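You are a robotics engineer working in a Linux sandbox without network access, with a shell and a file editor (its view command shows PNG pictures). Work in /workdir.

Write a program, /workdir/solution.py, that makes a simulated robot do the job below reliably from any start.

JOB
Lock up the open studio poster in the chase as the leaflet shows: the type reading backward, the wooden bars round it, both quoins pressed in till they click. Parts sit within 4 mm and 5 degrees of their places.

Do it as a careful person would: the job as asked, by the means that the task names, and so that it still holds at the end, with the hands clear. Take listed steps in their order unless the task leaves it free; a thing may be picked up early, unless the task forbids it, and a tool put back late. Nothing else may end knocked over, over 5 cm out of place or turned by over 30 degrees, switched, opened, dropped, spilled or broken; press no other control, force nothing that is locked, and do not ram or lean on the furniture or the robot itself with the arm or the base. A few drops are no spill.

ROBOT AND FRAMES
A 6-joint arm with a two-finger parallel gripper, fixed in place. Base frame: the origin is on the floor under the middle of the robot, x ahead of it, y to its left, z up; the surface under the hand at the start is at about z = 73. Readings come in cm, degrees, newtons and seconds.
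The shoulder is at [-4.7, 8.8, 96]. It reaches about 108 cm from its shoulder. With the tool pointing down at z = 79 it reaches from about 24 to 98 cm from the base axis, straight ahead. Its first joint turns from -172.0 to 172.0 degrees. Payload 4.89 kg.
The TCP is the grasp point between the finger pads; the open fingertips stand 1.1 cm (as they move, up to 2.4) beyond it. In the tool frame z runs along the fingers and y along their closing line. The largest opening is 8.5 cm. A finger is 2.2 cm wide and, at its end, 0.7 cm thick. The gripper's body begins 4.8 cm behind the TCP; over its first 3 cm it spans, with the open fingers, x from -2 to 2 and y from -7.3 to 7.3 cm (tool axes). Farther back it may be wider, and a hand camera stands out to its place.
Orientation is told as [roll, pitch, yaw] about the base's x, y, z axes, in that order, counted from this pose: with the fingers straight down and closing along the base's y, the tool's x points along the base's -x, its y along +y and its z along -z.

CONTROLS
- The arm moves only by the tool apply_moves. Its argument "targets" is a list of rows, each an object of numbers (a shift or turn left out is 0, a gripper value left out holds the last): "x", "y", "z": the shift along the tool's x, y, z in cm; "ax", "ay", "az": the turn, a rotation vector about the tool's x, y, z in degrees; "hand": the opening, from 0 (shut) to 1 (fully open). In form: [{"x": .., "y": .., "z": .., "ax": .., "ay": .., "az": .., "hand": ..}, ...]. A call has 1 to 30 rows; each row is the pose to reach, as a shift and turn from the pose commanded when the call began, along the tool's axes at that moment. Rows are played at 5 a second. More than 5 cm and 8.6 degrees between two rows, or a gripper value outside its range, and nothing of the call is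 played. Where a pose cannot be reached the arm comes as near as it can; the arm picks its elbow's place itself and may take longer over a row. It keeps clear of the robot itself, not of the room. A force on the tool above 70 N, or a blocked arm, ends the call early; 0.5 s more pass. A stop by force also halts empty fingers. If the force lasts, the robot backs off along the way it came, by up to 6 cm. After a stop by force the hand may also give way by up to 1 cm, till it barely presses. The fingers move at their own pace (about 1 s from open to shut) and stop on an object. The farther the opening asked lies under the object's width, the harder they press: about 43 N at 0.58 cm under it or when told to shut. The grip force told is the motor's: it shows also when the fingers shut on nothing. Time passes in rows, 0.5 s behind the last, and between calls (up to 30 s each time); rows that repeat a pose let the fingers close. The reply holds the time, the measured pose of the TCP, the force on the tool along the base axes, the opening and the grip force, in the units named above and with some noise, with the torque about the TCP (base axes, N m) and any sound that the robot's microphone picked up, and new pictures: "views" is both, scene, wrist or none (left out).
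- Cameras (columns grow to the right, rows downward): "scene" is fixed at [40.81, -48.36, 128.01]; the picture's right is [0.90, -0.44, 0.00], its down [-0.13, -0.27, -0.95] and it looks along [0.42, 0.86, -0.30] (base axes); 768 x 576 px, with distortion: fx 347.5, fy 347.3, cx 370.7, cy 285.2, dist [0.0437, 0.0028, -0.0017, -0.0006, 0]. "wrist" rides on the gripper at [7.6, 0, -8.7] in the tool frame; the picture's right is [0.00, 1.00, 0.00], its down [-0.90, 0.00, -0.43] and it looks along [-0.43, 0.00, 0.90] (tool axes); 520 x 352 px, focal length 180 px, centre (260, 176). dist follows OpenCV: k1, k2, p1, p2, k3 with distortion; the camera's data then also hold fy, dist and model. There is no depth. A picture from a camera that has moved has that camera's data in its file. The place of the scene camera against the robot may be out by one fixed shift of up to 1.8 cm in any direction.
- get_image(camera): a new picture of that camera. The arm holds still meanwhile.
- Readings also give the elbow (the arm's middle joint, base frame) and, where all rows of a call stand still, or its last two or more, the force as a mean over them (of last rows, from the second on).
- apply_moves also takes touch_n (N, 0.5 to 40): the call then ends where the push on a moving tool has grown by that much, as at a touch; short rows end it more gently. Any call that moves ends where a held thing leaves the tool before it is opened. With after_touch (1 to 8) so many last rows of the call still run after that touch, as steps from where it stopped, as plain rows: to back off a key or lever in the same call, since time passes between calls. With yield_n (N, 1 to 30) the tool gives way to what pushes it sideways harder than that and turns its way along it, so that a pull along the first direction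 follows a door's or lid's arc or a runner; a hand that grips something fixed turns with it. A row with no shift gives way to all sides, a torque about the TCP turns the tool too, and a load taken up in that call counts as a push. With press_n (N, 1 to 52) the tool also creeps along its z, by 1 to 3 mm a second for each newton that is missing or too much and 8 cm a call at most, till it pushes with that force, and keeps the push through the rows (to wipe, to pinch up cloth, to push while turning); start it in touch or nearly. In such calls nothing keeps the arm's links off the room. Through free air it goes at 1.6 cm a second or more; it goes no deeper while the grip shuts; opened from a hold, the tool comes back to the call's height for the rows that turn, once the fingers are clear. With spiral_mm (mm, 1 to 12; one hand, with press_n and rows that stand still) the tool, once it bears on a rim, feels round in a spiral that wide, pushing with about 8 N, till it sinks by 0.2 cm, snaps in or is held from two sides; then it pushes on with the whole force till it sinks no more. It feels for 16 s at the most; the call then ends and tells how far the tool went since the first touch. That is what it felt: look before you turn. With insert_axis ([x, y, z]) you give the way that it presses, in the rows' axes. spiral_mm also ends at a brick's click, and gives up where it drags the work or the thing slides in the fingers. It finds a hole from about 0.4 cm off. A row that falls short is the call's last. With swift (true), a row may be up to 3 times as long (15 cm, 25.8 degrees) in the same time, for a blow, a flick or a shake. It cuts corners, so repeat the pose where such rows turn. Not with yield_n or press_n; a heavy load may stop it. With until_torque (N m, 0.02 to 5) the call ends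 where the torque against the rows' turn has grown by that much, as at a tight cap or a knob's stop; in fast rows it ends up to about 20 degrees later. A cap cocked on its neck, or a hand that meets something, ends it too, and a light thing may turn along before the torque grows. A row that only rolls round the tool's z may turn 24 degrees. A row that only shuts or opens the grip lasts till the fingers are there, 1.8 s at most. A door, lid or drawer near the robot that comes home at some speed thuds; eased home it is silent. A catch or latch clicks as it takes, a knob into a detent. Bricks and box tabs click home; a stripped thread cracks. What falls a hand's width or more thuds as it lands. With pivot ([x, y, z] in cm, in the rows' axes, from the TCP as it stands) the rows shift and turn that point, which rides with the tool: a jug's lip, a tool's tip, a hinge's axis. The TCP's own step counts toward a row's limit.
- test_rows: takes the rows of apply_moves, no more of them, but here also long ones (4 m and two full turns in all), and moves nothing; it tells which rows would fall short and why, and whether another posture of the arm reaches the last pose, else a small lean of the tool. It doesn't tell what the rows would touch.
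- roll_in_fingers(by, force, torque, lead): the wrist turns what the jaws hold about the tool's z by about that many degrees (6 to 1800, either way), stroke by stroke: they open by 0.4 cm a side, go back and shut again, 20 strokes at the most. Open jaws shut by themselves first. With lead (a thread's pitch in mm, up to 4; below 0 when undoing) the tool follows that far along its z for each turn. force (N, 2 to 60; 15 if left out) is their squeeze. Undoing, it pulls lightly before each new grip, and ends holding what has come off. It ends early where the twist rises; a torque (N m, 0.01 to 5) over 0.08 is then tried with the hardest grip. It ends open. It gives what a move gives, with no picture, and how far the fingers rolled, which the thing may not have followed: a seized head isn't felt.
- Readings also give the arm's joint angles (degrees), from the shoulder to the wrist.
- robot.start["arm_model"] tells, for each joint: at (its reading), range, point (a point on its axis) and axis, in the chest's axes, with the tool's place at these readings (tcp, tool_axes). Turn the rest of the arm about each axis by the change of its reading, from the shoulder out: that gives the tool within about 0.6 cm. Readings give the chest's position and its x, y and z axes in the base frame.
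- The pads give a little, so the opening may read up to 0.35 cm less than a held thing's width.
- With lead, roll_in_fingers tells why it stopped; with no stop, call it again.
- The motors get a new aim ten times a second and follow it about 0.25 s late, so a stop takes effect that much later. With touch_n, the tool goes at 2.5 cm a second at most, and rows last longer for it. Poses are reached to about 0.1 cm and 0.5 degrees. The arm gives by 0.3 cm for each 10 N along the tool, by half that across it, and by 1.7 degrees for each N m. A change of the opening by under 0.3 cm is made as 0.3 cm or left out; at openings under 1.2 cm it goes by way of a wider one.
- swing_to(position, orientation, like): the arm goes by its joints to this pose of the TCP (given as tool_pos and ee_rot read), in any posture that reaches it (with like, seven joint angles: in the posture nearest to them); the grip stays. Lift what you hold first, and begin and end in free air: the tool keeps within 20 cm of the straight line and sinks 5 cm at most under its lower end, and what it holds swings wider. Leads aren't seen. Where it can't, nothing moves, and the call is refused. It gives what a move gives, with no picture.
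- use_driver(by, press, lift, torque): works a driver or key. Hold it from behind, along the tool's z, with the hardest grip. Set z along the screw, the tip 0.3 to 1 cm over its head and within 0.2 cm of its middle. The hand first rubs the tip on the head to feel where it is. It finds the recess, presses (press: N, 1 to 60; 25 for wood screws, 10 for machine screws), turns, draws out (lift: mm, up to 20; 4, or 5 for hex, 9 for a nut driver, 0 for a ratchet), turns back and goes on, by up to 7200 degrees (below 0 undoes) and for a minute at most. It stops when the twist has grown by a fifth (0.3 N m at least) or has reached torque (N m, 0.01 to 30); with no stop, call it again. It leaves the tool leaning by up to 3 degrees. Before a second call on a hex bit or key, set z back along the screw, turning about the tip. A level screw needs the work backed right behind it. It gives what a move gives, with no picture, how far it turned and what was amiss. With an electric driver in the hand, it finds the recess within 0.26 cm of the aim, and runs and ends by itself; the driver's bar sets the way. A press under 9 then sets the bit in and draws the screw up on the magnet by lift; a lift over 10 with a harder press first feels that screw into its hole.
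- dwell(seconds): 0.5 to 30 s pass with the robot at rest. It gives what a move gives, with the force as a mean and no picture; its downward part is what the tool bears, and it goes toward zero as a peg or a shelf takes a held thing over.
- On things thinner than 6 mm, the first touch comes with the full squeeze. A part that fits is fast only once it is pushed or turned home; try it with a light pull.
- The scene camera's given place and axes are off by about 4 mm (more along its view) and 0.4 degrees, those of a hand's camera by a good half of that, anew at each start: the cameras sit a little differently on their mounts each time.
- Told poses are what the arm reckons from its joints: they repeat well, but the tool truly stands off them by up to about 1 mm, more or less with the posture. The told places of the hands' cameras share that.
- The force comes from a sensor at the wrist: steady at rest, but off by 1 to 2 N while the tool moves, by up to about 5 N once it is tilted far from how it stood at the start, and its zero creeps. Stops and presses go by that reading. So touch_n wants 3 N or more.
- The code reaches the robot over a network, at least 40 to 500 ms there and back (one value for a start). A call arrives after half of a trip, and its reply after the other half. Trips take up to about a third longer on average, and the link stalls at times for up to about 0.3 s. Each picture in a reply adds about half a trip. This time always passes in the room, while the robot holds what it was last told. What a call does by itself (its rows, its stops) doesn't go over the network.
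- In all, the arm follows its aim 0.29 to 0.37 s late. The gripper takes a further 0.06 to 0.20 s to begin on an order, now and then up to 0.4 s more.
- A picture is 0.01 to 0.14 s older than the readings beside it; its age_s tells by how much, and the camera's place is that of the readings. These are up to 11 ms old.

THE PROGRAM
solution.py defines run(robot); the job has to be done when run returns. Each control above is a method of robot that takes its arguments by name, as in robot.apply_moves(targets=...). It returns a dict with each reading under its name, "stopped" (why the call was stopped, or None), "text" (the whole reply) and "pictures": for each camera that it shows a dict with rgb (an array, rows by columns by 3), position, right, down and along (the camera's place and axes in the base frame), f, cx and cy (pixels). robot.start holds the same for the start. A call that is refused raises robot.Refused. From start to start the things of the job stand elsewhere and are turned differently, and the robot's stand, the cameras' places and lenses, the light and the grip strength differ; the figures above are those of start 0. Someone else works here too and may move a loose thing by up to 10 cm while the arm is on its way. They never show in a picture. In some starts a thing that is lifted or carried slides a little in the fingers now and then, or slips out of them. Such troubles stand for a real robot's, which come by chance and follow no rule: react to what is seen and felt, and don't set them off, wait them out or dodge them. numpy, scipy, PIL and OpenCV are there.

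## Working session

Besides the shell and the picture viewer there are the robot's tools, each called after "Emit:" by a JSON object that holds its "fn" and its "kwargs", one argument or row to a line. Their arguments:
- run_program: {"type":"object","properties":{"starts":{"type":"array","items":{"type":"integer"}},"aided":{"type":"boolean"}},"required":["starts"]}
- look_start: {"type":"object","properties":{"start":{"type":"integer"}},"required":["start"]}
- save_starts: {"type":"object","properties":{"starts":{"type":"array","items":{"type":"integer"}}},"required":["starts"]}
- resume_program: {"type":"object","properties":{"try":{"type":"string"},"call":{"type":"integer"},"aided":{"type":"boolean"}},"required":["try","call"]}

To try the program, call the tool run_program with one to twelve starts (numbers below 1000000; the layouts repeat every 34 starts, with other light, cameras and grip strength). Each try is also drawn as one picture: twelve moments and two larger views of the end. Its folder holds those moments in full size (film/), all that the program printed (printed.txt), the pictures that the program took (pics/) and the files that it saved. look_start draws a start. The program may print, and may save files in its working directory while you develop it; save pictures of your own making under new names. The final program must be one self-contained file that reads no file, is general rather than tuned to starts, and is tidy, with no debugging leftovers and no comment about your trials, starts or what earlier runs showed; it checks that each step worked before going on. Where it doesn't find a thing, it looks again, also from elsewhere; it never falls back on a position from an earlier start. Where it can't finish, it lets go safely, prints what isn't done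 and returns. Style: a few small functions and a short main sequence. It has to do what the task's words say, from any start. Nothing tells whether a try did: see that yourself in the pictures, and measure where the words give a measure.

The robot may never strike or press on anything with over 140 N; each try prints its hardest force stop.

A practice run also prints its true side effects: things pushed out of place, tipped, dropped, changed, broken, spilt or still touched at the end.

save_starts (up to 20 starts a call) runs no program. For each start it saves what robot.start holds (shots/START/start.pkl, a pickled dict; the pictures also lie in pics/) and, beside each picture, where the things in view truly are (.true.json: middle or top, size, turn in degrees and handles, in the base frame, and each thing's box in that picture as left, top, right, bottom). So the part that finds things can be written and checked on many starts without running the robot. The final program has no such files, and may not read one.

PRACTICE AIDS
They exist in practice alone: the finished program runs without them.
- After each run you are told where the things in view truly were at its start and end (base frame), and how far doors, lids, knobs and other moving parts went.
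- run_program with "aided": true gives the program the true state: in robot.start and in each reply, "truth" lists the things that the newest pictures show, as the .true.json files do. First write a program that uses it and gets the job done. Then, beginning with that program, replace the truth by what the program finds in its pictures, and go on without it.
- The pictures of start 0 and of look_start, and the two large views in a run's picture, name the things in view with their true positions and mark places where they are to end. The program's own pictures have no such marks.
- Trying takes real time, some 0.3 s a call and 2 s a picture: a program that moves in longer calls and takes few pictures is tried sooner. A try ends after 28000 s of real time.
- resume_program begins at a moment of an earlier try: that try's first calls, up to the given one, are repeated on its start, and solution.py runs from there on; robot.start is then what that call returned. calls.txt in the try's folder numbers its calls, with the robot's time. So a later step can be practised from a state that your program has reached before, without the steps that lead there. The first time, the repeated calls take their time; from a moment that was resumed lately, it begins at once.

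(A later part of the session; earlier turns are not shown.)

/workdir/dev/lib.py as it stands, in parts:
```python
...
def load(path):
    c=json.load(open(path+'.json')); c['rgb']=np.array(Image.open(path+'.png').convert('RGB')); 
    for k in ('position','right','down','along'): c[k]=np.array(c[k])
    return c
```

View /workdir/dev/o.png

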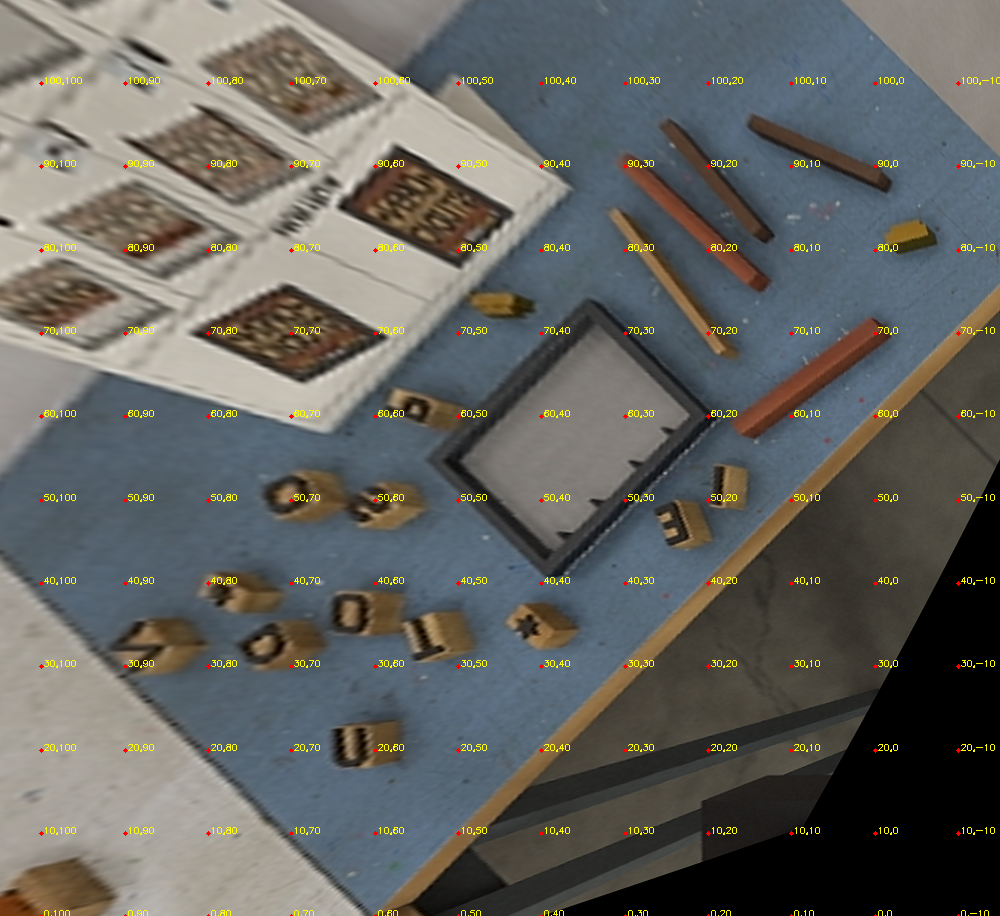

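```bash
cd /workdir; cat > dev/mot.py <<'EOF'
import numpy as np, cv2, pickle
from scipy.spatial.transform import Rotation as Rot, Slerp
R0=np.diag([-1.,1,-1])
def rot(roll,pitch,yaw): return Rot.from_euler('xyz',[roll,pitch,yaw],degrees=True).as_matrix()@R0
class Arm:
    def __init__(s,robot):
        s.r=robot; s.last=robot.start; s.sync(); s.hand=1.0
    def sync(s):
        s.p=np.array(s.last['tool_pos'],float); s.R=rot(*s.last['ee_rot'])
    def go(s,p,R=None,hand=None,step=4.5,hold=0,**kw):
        p=np.array(p,float); R=s.R if R is None else R
        d=s.R.T@(p-s.p); rv=Rot.from_matrix(s.R.T@R).as_rotvec(degrees=True)
        n=int(max(1,np.ceil(np.linalg.norm(d)/step),np.ceil(np.linalg.norm(rv)/8)))
        if hand is not None: s.hand=hand
        rows=[dict(zip(('x','y','z','ax','ay','az'),map(float,np.r_[d,rv]*min(1,(i+1)/n))),hand=s.hand) for i in range(n+hold)]
        s.last=s.r.apply_moves(targets=rows,**kw)
        s.p,s.R=p,R
        print('go',p.round(2),'->',s.last['tool_pos'],s.last['ee_rot'],'F',s.last['force'],'w',s.last['gripper_width'],'t',s.last['time_s'],s.last['stopped'])
        if s.last['stopped']: s.sync()
        return s.last
EOF
cat dev/mot.py > solution.py; cat >> solution.py <<'EOF'
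def run(robot):
    a=Arm(robot)
    print(robot.start.get('truth'))
    c=np.array([57,36.]); u=np.array([1,1])/2**.5; r=np.array([1,-1])/2**.5
    o=a.go([*c,103],rot(0,0,45),hold=2,views='both'); print(o['text']); print(o.keys()); print(o.get('truth'))
    a.go([*(c+4*u),92],rot(0,0,45),hold=2,views='wrist')
    a.go([*(c+2*u),84],rot(0,0,45),hold=2,views='wrist')
    a.go([*(c-5*u),79],rot(0,0,45),hold=2,views='wrist')
    a.go([*(c-5*u),79],rot(0,0,45),hand=0,hold=6,views='wrist')
    a.go([*(c-5*u),85],rot(0,0,45),hold=2,views='wrist')
    a.go([*(c-5*u),85],rot(0,25,45),hold=2,views='wrist')
    a.go([*(c-5*u),90],rot(0,0,135),hold=2,views='wrist')
    a.go([*(c-6*u),80],rot(0,0,135),hold=2,views='wrist')
    a.go([*(c),95],rot(0,0,45),hold=2)
    for k in (-13,0,13):
        a.go([*(c+17*u+k*r),95],rot(0,-35,45),hold=2,views='wrist')
    for k in (13,0,-13):
        a.go([*(c+14*u+k*r),84],rot(0,-25,45),hold=2,views='wrist')
    a.go([*(c),95],rot(0,0,45),hold=2)
    a.go([81,-4,95],rot(0,0,0),hand=1,hold=2,views='wrist')
    a.go([81,-4,81],rot(0,0,0),hold=2,views='wrist')
    a.go([81,-4,81],rot(0,0,60),hold=2,views='wrist')
    a.go([81,-4,81],rot(0,0,-60),hold=2,views='wrist')
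    o=a.go([81,-4,95],rot(0,0,0),hold=2,views='both'); print(o.get('truth'))
EOF
```

```text
(no output)
```

Emit:
{"fn": "run_program", "kwargs": {
  "starts": [0],
  "aided": true
}}

```text
start 0: the program ran to its end; ended at 54 s after 22 calls; force stops 0; side effects: none; picture: runs/003_start0/film.png
truly, at the start (base frame, cm): long furniture bar middle [64.2, 7.0, 73.8], turned 127.0 degrees; star type block middle [34.6, 39.1, 74.2], turned -41.0 degrees; letter o type block middle [36.3, 59.8, 74.2], turned -94.0 degrees; letter p type block middle [60.4, 52.7, 74.2], turned 162.0 degrees; letter e type block middle [46.6, 22.1, 74.2], turned -69.0 degrees; letter n type block middle [32.4, 84.6, 74.2], turned 41.0 degrees; star type block middle [38.7, 74.8, 74.2], turned -29.0 degrees; thin reglet middle [75.4, 23.3, 73.8], turned -143.0 degrees; letter s type block middle [49.1, 57.5, 74.2], turned 32.0 degrees; letter t type block middle [33.4, 51.3, 74.2], turned 110.0 degrees; letter u type block middle [20.5, 59.9, 74.2], turned -88.0 degrees; letter d type block middle [32.5, 69.9, 74.2], turned 32.0 degrees; letter i type block middle [51.1, 16.7, 74.2], turned 84.0 degrees; letter o type block middle [50.2, 66.9, 74.2], turned -154.0 degrees; long furniture bar middle [82.8, 20.8, 73.8], turned 47.0 degrees; side stick middle [87.8, 18.1, 73.8], turned 40.0 degrees
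truly, at the end (base frame, cm): long furniture bar middle [64.2, 7.0, 73.8], turned 127.0 degrees; star type block middle [34.6, 39.1, 74.2], turned -41.0 degrees; letter o type block middle [36.3, 59.8, 74.2], turned -94.0 degrees; letter p type block middle [60.4, 52.7, 74.2], turned 162.0 degrees; letter e type block middle [46.6, 22.1, 74.2], turned -69.0 degrees; letter n type block middle [32.4, 84.6, 74.2], turned 41.0 degrees; star type block middle [38.7, 74.8, 74.2], turned -29.0 degrees; thin reglet middle [75.4, 23.3, 73.8], turned -143.0 degrees; letter s type block middle [49.1, 57.5, 74.2], turned 32.0 degrees; letter t type block middle [33.4, 51.3, 74.2], turned 110.0 degrees; letter u type block middle [20.5, 59.9, 74.2], turned -88.0 degrees; letter d type block middle [32.5, 69.9, 74.2], turned 32.0 degrees; letter i type block middle [51.1, 16.7, 74.2], turned 84.0 degrees; letter o type block middle [50.2, 66.9, 74.2], turned -154.0 degrees; long furniture bar middle [82.8, 20.8, 73.8], turned 47.0 degrees; side stick middle [87.8, 18.1, 73.8], turned 40.0 degrees
94, -4.05, 81.01] [-0.2, 0.0, 59.8] F [-0.1, -0.1, 0.9] w 8.51 t 47.0 None
go [81. -4. 81.] -> [80.95, -4.07, 81.04] [-0.2, 0.0, -60.1] F [0.2, 0.4, 1.0] w 8.51 t 51.3 None
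go [81. -4. 95.] -> [80.94, -4.06, 95.05] [-0.1, 0.0, 0.0] F [-0.6, 0.9, -0.2] w 8.51 t 54.2 None
[{'name': 'long furniture bar', 'centre': [64.2, 7.0, 73.8], 'size': [20.8, 2.0, 1.6], 'yaw': 127.0, 'tilt': 0, 'foot_top_z': [73.0, 74.6]}, {'name': 'star type block', 'centre': [34.6, 39.1, 74.2], 'size': [3.0, 5.0, 2.3], 'yaw': -41.0, 'tilt': 0, 'foot_top_z': [73.0, 75.3]}, {'name': 'letter o type block', 'centre': [36.3, 59.8, 74.2], 'size': [4.2, 5.0, 2.3], 'yaw': -94.0, 'tilt': 0, 'foot_top_z': [73.0, 75.3]}, {'name': 'letter p type block', 'centre': [60.4, 52.7, 74.2], 'size': [3.2, 5.0, 2.3], 'yaw': 162.0, 'tilt': 0, 'foot_top_z': [73.0, 75.3]}, {'name': 'letter e type block', 'centre': [46.6, 22.1, 74.2], 'size': [2.8, 5.0, 2.3], 'yaw': -69.0, 'tilt': 0, 'foot_top_z': [73.0, 75.3]}, {'name': 'letter n type block', 'centre': [32.4, 84.6, 74.2], 'size': [4.6, 5.0, 2.3], 'yaw': 41.0, 'tilt': 0, 'foot_top_z': [73.0, 75.3]}, {'name': 'star type block', 'centre': [38.7, 74.8, 74.2], 'size': [3.0, 5.0, 2.3], 'yaw': -29.0, 'tilt': 0, 'foot_top_z': [73.0, 75.3]}, {'name': 'thin reglet', 'centre': [75.4, 23.3, 73.8], 'size': [20.8, 1.2, 1.6], 'yaw': -143.0, 'tilt': 0, 'foot_top_z': [73.0, 74.6]}, {'name': 'letter s type block', 'centre': [49.1, 57.5, 74.2], 'size': [3.4, 5.0, 2.3], 'yaw': 32.0, 'tilt': 0, 'foot_top_z': [73.0, 75.3]}, {'name': 'letter t type block', 'centre': [33.4, 51.3, 74.2], 'size': [3.6, 5.0, 2.3], 'yaw': 110.0, 'tilt': 0, 'foot_top_z': [73.0, 75.3]}, {'name': 'letter u type block', 'centre': [20.5, 59.9, 74.2], 'size': [3.8, 5.0, 2.3], 'yaw': -88.0, 'tilt': 0, 'foot_top_z': [73.0, 75.3]}, {'name': 'letter d type block', 'centre': [32.5, 69.9, 74.2], 'size': [4.0, 5.0, 2.3], 'yaw': 32.0, 'tilt': 0, 'foot_top_z': [73.0, 75.3]}, {'name': 'letter i type block',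 'centre': [51.1, 16.7, 74.2], 'size': [1.8, 5.0, 2.3], 'yaw': 84.0, 'tilt': 0, 'foot_top_z': [73.0, 75.3]}, {'name': 'letter o type block', 'centre': [50.2, 66.9, 74.2], 'size': [4.2, 5.0, 2.3], 'yaw': -154.0, 'tilt': 0, 'foot_top_z': [73.0, 75.3]}, {'name': 'long furniture bar', 'centre': [82.8, 20.8, 73.8], 'size': [20.8, 2.0, 1.6], 'yaw': 47.0, 'tilt': 0, 'foot_top_z': [73.0, 74.6]}, {'name': 'side stick', 'centre': [87.8, 18.1, 73.8], 'size': [16.8, 1.6, 1.6], 'yaw': 40.0, 'tilt': 0, 'foot_top_z': [73.0, 74.6]}]
```

```bash
cd /workdir; ls -R runs/003_start0; cat runs/003_start0/calls.txt; cut -c1-300 runs/003_start0/printed.txt
```

```text
runs/003_start0:
calls.txt
film
film.png
pics
printed.txt
solution.py

runs/003_start0/film:
00_0s.png
01_3s.png
02_8s.png
03_15s.png
04_21s.png
05_27s.png
06_32s.png
07_39s.png
08_44s.png
09_51s.png
10_54s.png
11_54s.png

runs/003_start0/pics:
000_scene.json
000_scene.png
000_wrist.json
000_wrist.png
001_scene.json
001_scene.png
001_wrist.json
001_wrist.png
002_wrist.json
002_wrist.png
003_wrist.json
003_wrist.png
004_wrist.json
004_wrist.png
006_wrist.json
006_wrist.png
007_wrist.json
007_wrist.png
008_wrist.json
008_wrist.png
010_wrist.json
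010_wrist.png
011_wrist.json
011_wrist.png
014_wrist.json
014_wrist.png
016_wrist.json
016_wrist.png
017_wrist.json
017_wrist.png
018_wrist.json
018_wrist.png
020_wrist.json
020_wrist.png
021_wrist.json
021_wrist.png
024_wrist.json
024_wrist.png
025_wrist.json
025_wrist.png
027_wrist.json
027_wrist.png
028_wrist.json
028_wrist.png
030_scene.json
030_scene.png
030_wrist.json
030_wrist.png
1 2.8 s apply_moves
2 4.8 s apply_moves
3 6.5 s apply_moves
4 8.2 s apply_moves
5 11.5 s apply_moves
6 13.2 s apply_moves
7 15.3 s apply_moves
8 19.0 s apply_moves
9 20.9 s apply_moves
10 24.6 s apply_moves
11 26.8 s apply_moves
12 28.7 s apply_moves
13 30.6 s apply_moves
14 32.5 s apply_moves
15 34.4 s apply_moves
16 36.3 s apply_moves
17 38.6 s apply_moves
18 42.0 s apply_moves
19 44.1 s apply_moves
20 47.0 s apply_moves
21 51.3 s apply_moves
22 54.2 s apply_moves
[{'name': 'long furniture bar', 'centre': [64.2, 7.0, 73.8], 'size': [20.8, 2.0, 1.6], 'yaw': 127.0, 'tilt': 0, 'foot_top_z': [73.0, 74.6]}, {'name': 'star type block', 'centre': [34.6, 39.1, 74.2], 'size': [3.0, 5.0, 2.3], 'yaw': -41.0, 'tilt': 0, 'foot_top_z': [73.0, 75.3]}, {'name': 'letter o typ
go [ 57.  36. 103.] -> [57.02, 35.98, 102.99] [-0.2, 0.0, 44.7] F [-0.3, 0.2, 0.2] w 8.51 t 2.8 None
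time_s: 2.8
tool_pos: [57.02, 35.98, 102.99]
ee_rot: [-0.2, 0.0, 44.7]
force: [-0.3, 0.2, 0.2]
mean force: [0.37, 0.11, 0.35]
wrist_torque: [-0.04, -0.05, 0.0]
gripper_width: 8.51
grasp_force: 0.1
joint angles: [22.9, 17.6, 0.0, 86.1, 103.8, 90.2, -21.9]
elbow: [17.6, 5.59, 136.49]
joints allow a turn about the tool's z of: [190.0, -150.0]
chest position: [0.02, -0.0, 95.99]
chest axes: [[1.0, 0.0, 0.0], [0.0, 1.0, 0.0], [0.0, 0.0, 1.0]]
dict_keys(['stopped', 'text', 'time_s', 'tool_pos', 'ee_rot', 'force', 'mean force', 'wrist_torque', 'gripper_width', 'grasp_force', 'joint angles', 'elbow', "joints allow a turn about the tool's z of", 'chest position', 'chest axes', 'truth', 'pictures'])
[{'name': 'long furniture bar', 'centre': [64.2, 7.0, 73.8], 'size': [20.8, 2.0, 1.6], 'yaw': 127.0, 'tilt': 0, 'foot_top_z': [73.0, 74.6]}, {'name': 'star type block', 'centre': [34.6, 39.1, 74.2], 'size': [3.0, 5.0, 2.3], 'yaw': -41.0, 'tilt': 0, 'foot_top_z': [73.0, 75.3]}, {'name': 'letter o typ
go [59.83 38.83 92.  ] -> [59.81, 38.77, 91.97] [-0.2, 0.0, 44.7] F [-0.3, 0.1, 0.8] w 8.51 t 4.8 None
go [58.41 37.41 84.  ] -> [58.41, 37.36, 84.01] [-0.2, 0.0, 44.7] F [-0.2, 0.7, 0.9] w 8.51 t 6.5 None
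go [53.46 32.46 79.  ] -> [53.47, 32.47, 79.05] [-0.2, 0.0, 44.7] F [-0.4, 0.5, 0.8] w 8.51 t 8.2 None
go [53.46 32.46 79.  ] -> [53.47, 32.47, 79.04] [-0.2, 0.0, 45.0] F [-0.8, 0.2, 0.8] w 0.0 t 11.5 None
go [53.46 32.46 85.  ] -> [53.49, 32.46, 85.05] [-0.2, 0.0, 45.0] F [-0.1, 0.4, -0.3] w 0.0 t 13.2 None
go [53.46 32.46 85.  ] -> [53.42, 32.45, 85.07] [-0.2, 25.1, 44.9] F [-1.4, 1.4, -1.3] w 0.0 t 15.3 None
go [53.46 32.46 90.  ] -> [53.48, 32.48, 90.01] [0.0, -0.2, 134.9] F [0.4, 0.1, 0.0] w 0.0 t 19.0 None
go [52.76 31.76 80.  ] -> [52.75, 31.72, 80.03] [0.0, -0.2, 134.9] F [-0.8, 0.3, 0.9] w 0.0 t 20.9 None
go [57. 36. 95.] -> [56.96, 35.96, 95.02] [-0.2, 0.0, 45.0] F [-0.4, 0.0, 0.1] w 0.0 t 24.6 None
go [59.83 57.21 95.  ] -> [59.82, 57.17, 95.0] [0.1, -35.0, 44.8] F [1.8, 0.9, 1.4] w 0.0 t 26.8 None
go [69.02 48.02 95.  ] -> [69.08, 48.01, 95.02] [0.1, -35.0, 44.8] F [1.8, 2.2, 1.1] w 0.0 t 28.7 None
go [78.21 38.83 95.  ] -> [78.2, 38.78, 95.02] [0.0, -35.0, 44.8] F [2.1, 1.1, 1.6] w 0.0 t 30.6 None
go [76.09 36.71 84.  ] -> [76.09, 36.64, 83.97] [0.2, -25.2, 44.8] F [1.4, 0.8, 1.2] w 0.0 t 32.5 None
go [66.9 45.9 84. ] -> [66.88, 45.83, 84.03] [0.2, -25.2, 44.8] F [1.6, 0.2, 1.0] w 0.0 t 34.4 None
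go [57.71 55.09 84.  ] -> [57.7, 55.05, 84.0] [0.2, -25.2, 44.8] F [1.6, 0.6, 1.2] w 0.0 t 36.3 None
go [57. 36. 95.] -> [56.96, 35.99, 94.97] [-0.1, 0.1, 45.0] F [-0.9, 0.2, -0.1] w 0.0 t 38.6 None
go [81. -4. 95.] -> [80.95, -4.1, 95.0] [-0.2, 0.0, -0.1] F [0.1, 0.4, 0.1] w 8.51 t 42.0 None
go [81. -4. 81.] -> [80.94, -4.04, 81.0] [-0.2, 0.0, -0.1] F [-0.7, -0.3, 0.3] w 8.51 t 44.1 None
go [81. -4. 81.] -> [80.94, -4.05, 81.01] [-0.2, 0.0, 59.8] F [-0.1, -0.1, 0.9] w 8.51 t 47.0 None
go [81. -4. 81.] -> [80.95, -4.07, 81.04] [-0.2, 0.0, -60.1] F [0.2, 0.4, 1.0] w 8.51 t 51.3 None
go [81. -4. 95.] -> [80.94, -4.06, 95.05] [-0.1, 0.0, 0.0] F [-0.6, 0.9, -0.2] w 8.51 t 54.2 None
[{'name': 'long furniture bar', 'centre': [64.2, 7.0, 73.8], 'size': [20.8, 2.0, 1.6], 'yaw': 127.0, 'tilt': 0, 'foot_top_z': [73.0, 74.6]}, {'name': 'star type block', 'centre': [34.6, 39.1, 74.2], 'size': [3.0, 5.0, 2.3], 'yaw': -41.0, 'tilt': 0, 'foot_top_z': [73.0, 75.3]}, {'name': 'letter o typ
```

View /workdir/runs/003_start0/film.png

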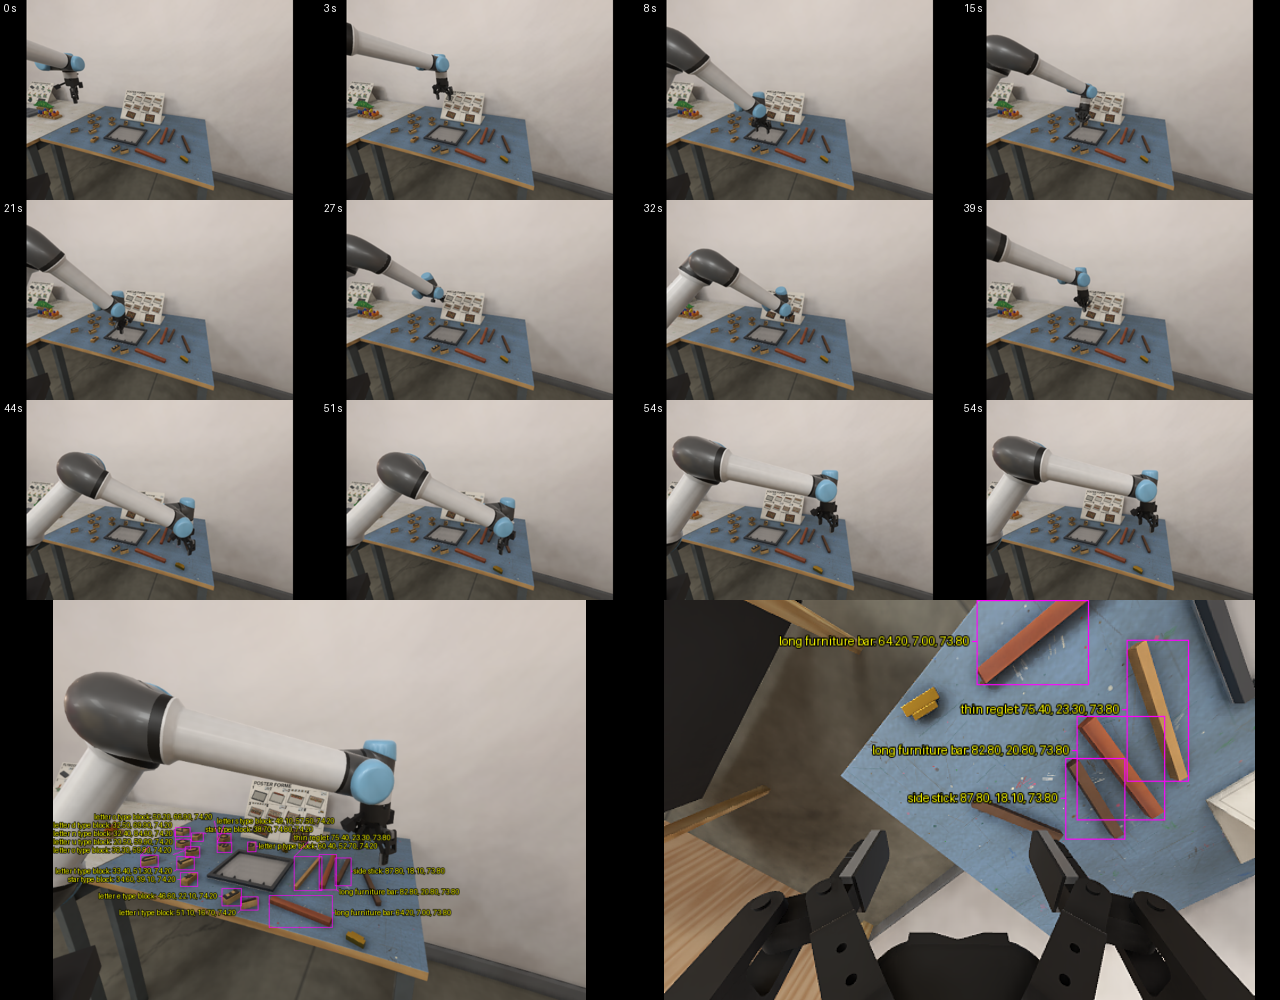

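```bash
cd /workdir; cat > dev/mont.py <<'EOF'
import sys,glob,numpy as np
from PIL import Image,ImageDraw
def mont(files,out,cols=2,scale=1.5,rot=0):
    ims=[]
    for f in files:
        im=Image.open(f).convert('RGB').rotate(rot); im=im.resize((int(im.width*scale),int(im.height*scale)),Image.BICUBIC)
        ImageDraw.Draw(im).text((3,3),f.split('/')[-1],fill=(255,255,0)); ims.append(im)
    w=max(i.width for i in ims);h=max(i.height for i in ims)
    S=Image.new('RGB',(w*cols,h*((len(ims)+cols-1)//cols)))
    for k,i in enumerate(ims): S.paste(i,(k%cols*w,k//cols*h))
    S.save(out)
if __name__=='__main__':
    mont(sys.argv[5:],sys.argv[1],int(sys.argv[2]),float(sys.argv[3]),int(sys.argv[4]))
EOF
P=runs/003_start0/pics; python3 dev/mont.py dev/m1.png 2 1.6 180 $P/00[1-8]_wrist.png $P/01[01]_wrist.png;  python3 dev/mont.py dev/m2.png 2 1.6 180 $P/01[4-8]_wrist.png $P/02[01]_wrist.png; python3 dev/mont.py dev/m3.png 2 1.6 180 $P/02[4-8]_wrist.png
```

```text
(no output)
```

View /workdir/dev/m1.png

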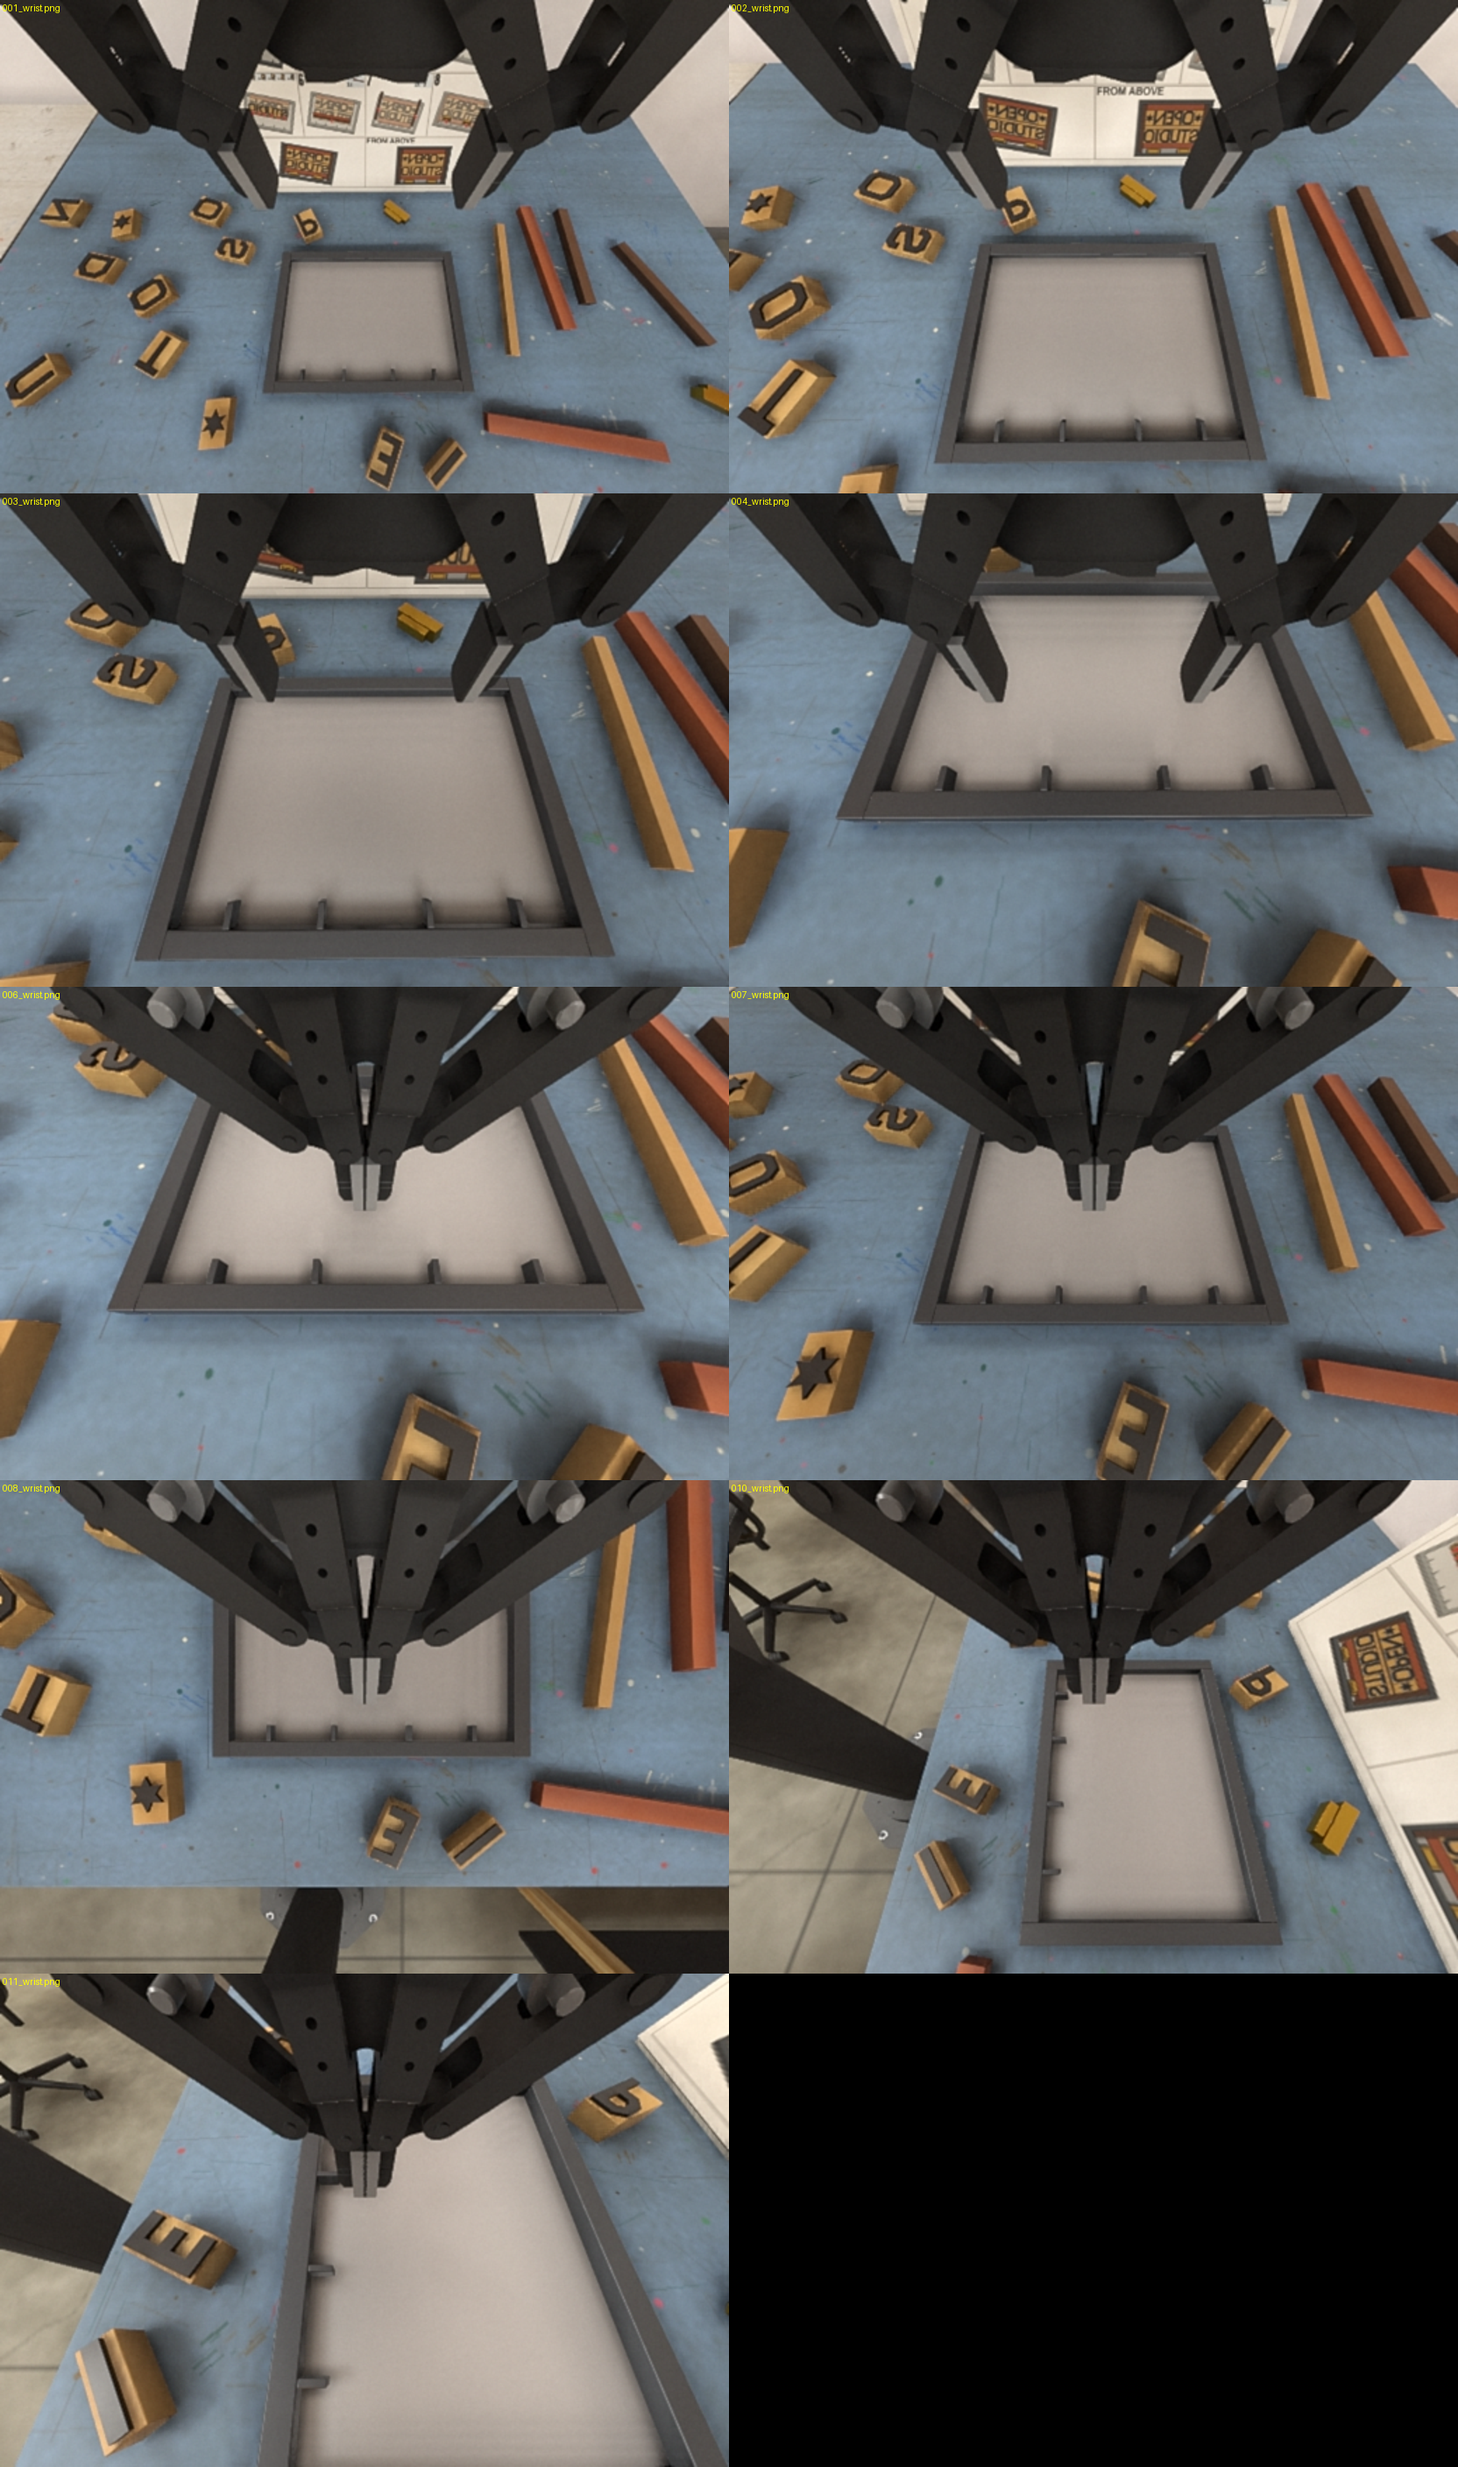

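View /workdir/dev/m2.png

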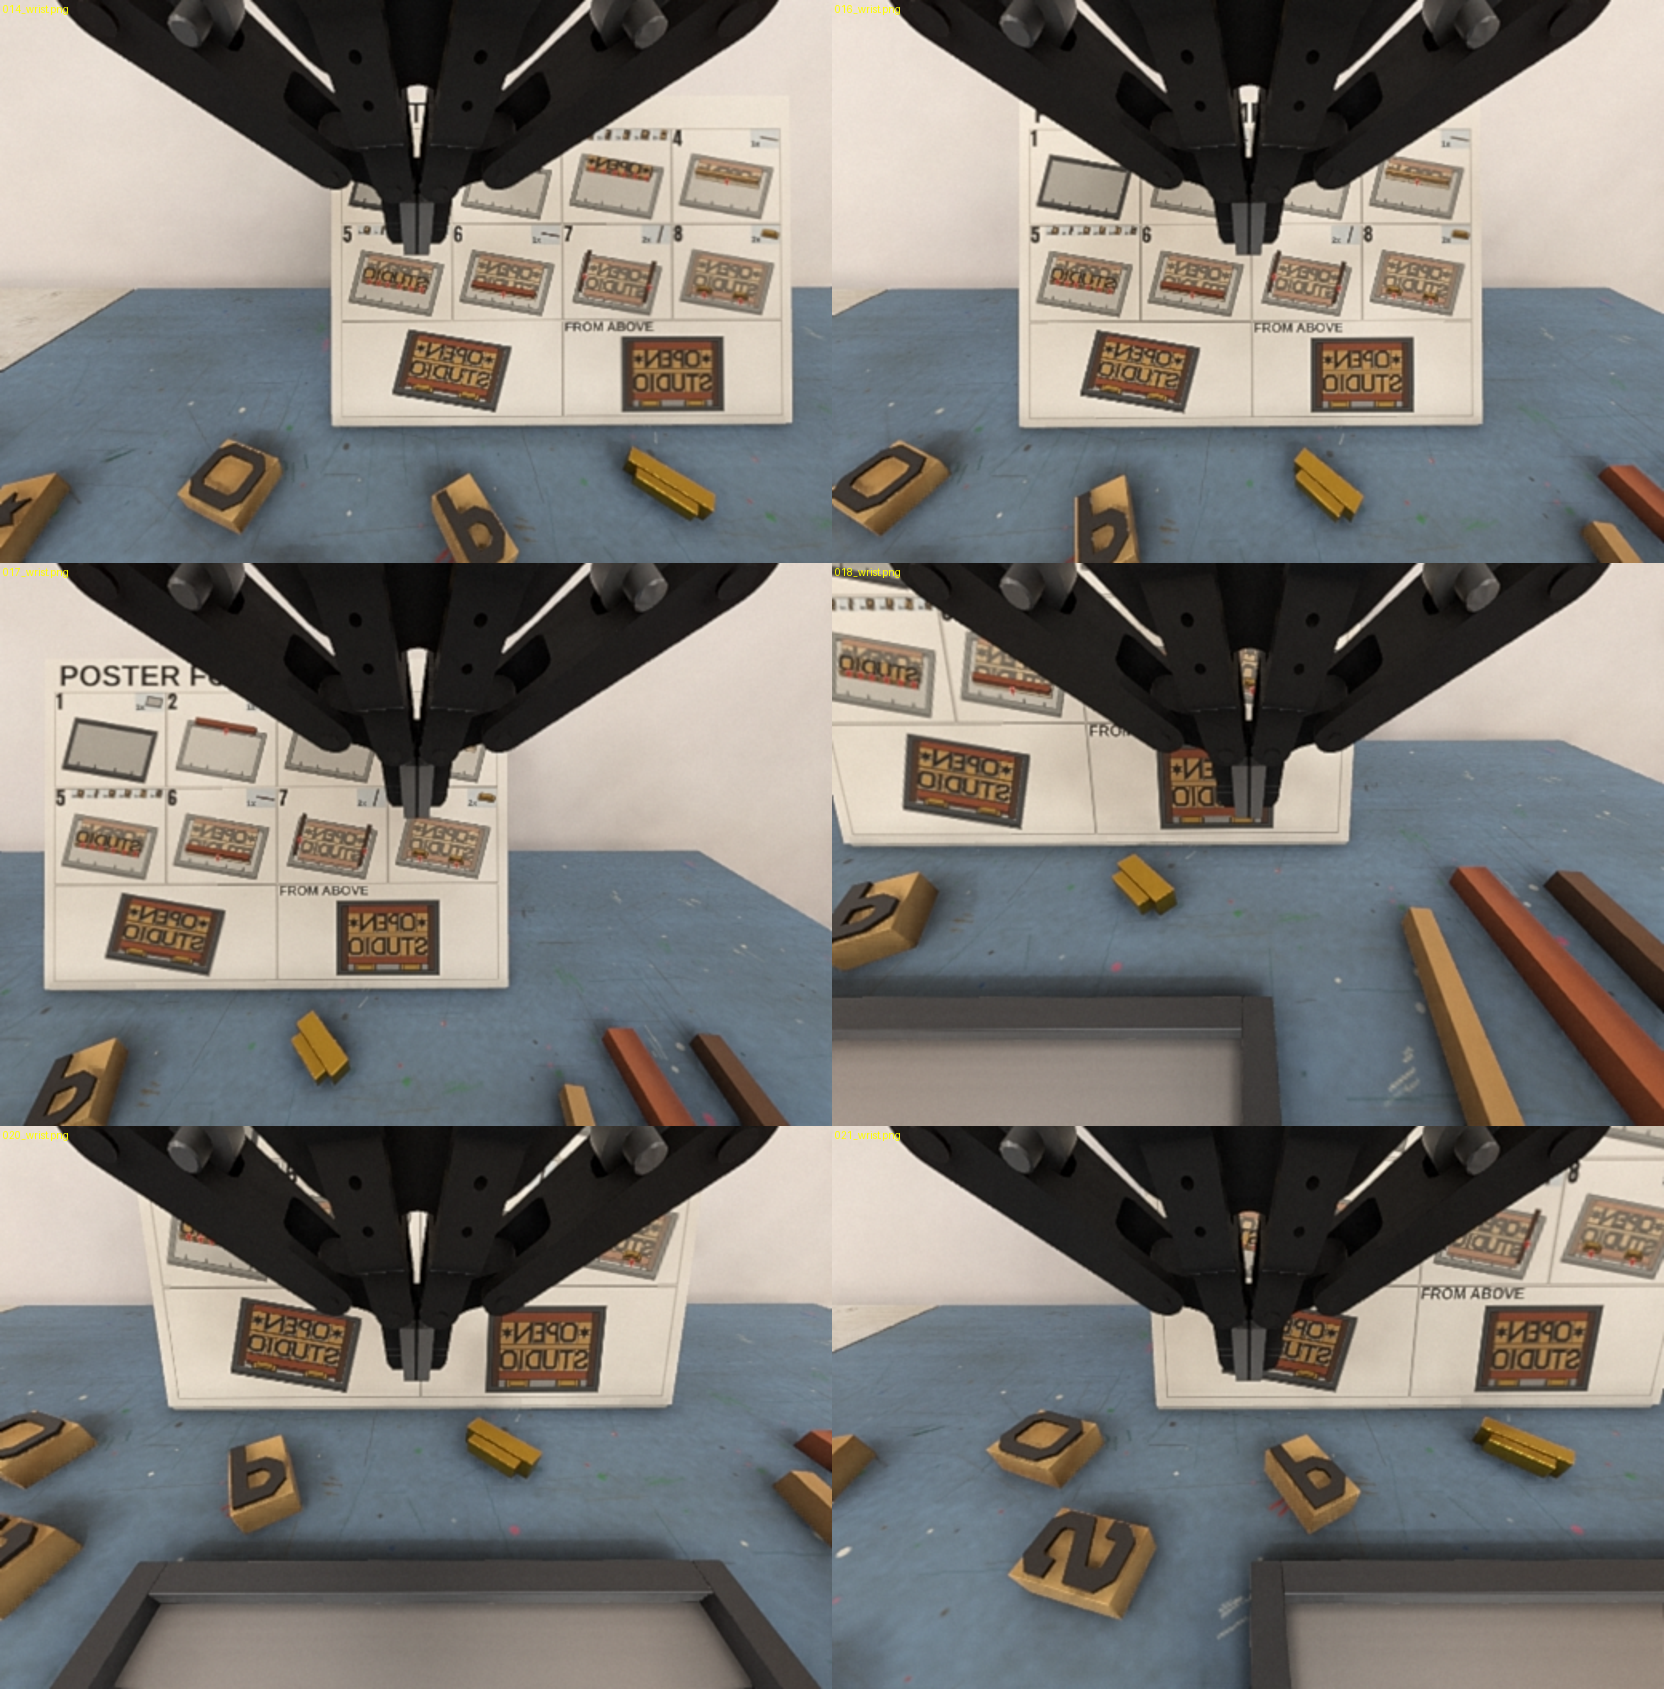

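View /workdir/dev/m3.png

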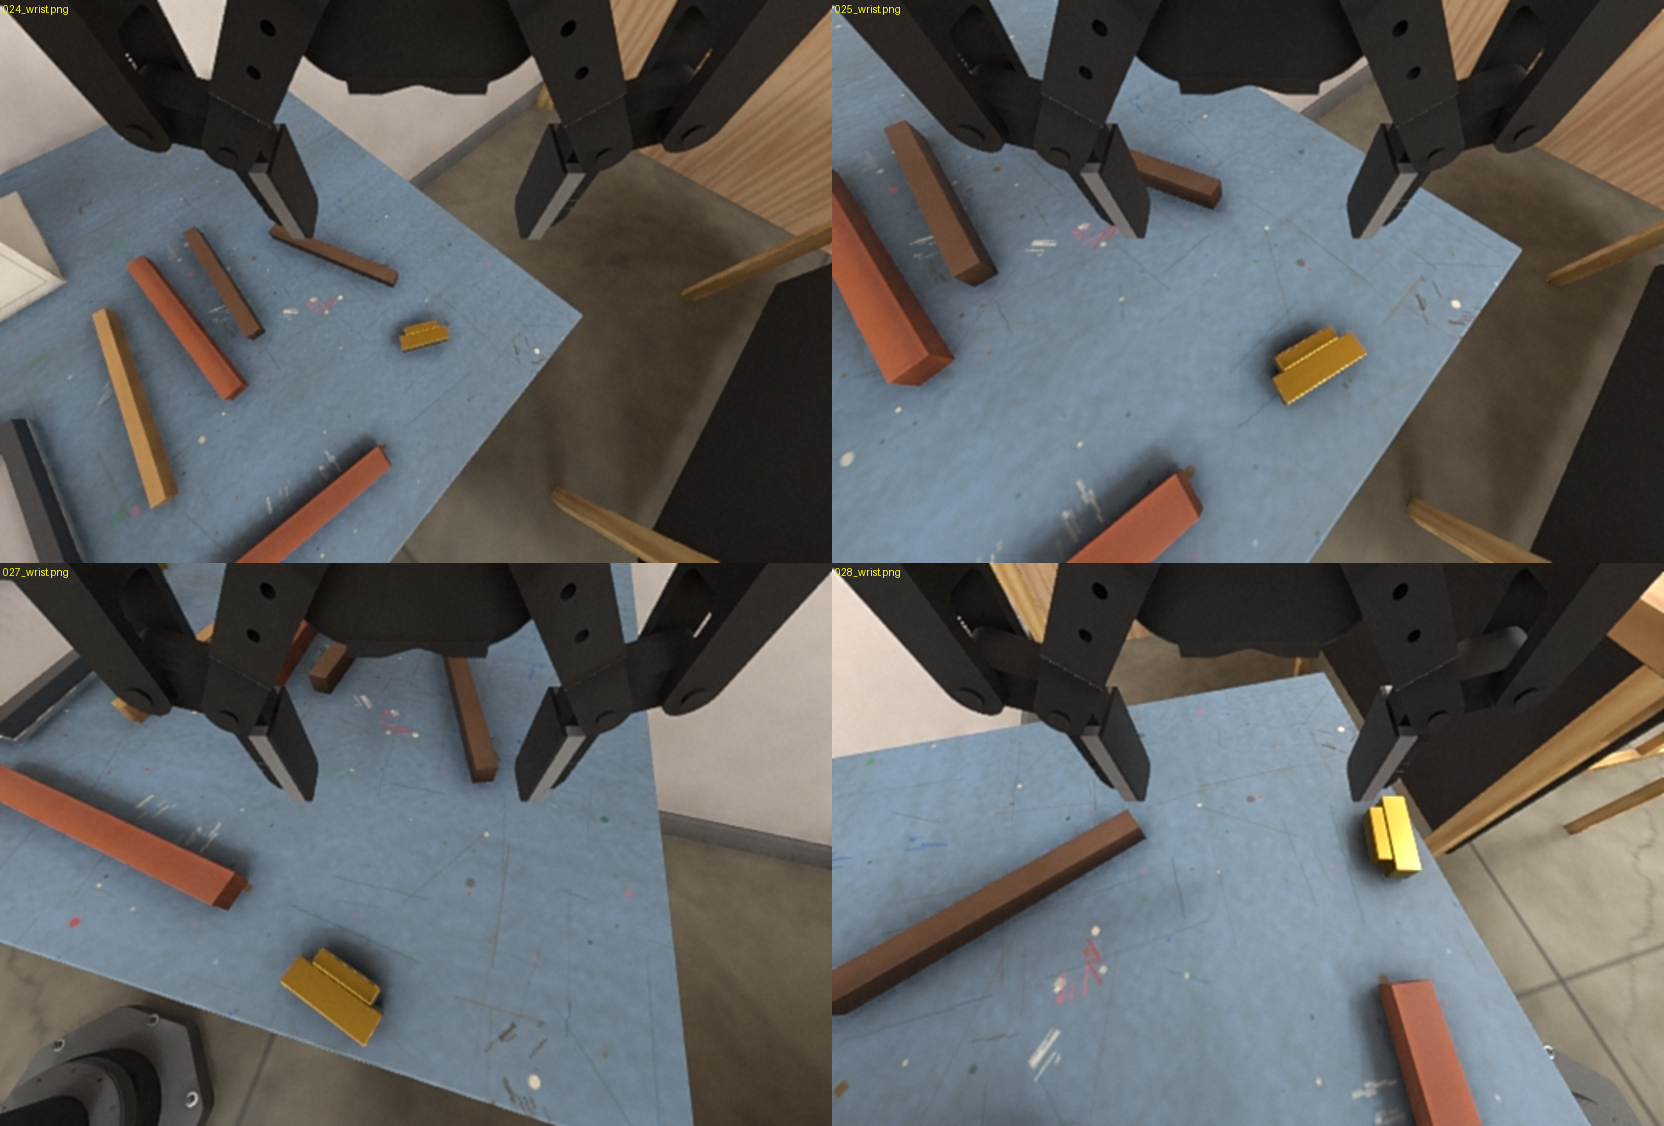

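```bash
cd /workdir; cat >> dev/lib.py <<'EOF'
def ray(cam,u,v):
    d=cam['right']*(u-cam['cx'])/cam['f']+cam['down']*(v-cam['cy'])/cam['f']+cam['along']; return d/np.linalg.norm(d)
def tri(obs):
    A=np.zeros((3,3));b=np.zeros(3)
    for cam,u,v in obs:
        d=ray(cam,u,v);M=np.eye(3)-np.outer(d,d);A+=M;b+=M@cam['position']
    return np.linalg.solve(A,b)
def onz(cam,u,v,z):
    d=ray(cam,u,v); return cam['position']+d*(z-cam['position'][2])/d[2]
EOF
python3 -c "
import sys; sys.path.insert(0,'dev')
from lib import *
P='runs/003_start0/pics/'
a,b,c=[load(P+n+'_wrist') for n in ('014','016','017')]
f=lambda x,y:(519.5-x/1.6,351.5-y/1.6)
print('BL',tri([(a,*f(331,425)),(b,*f(1019-832,425)),(c,*f(44,988-563))]))
print('BR',tri([(a,*f(791,423)),(b,*f(1482-832,424)),(c,*f(508,987-563))]))
print('4 corner TR',tri([(a,*f(780,129)),(b,*f(1471-832,129))]))
print('1 corner TL',tri([(c,*f(55,692-563)),(b,*f(1029-832,129))]))
print('FA',tri([(a,*f(672,373)),(b,*f(1362-832,374)),(c,*f(388,937-563))]))
q=[load(P+n+'_wrist') for n in ('024','025','027','028')]
print(tri([(q[0],*f(424,337)),(q[1],*f(1320-832,369)),(q[2],*f(332,1000-563)),(q[3],*f(1402-832,833-563))]))
"
```

```text
BL [58.02263159 66.35310524 73.52617123]
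BR [87.95575103 36.64242408 73.16658925]
4 corner TR [96.77803651 46.69436825 96.69097517]
1 corner TL [68.15473477 75.25000351 96.86246982]
FA [81.74862846 46.00641116 77.26693482]
[75.75489355 -6.4900164  80.00673798]
```

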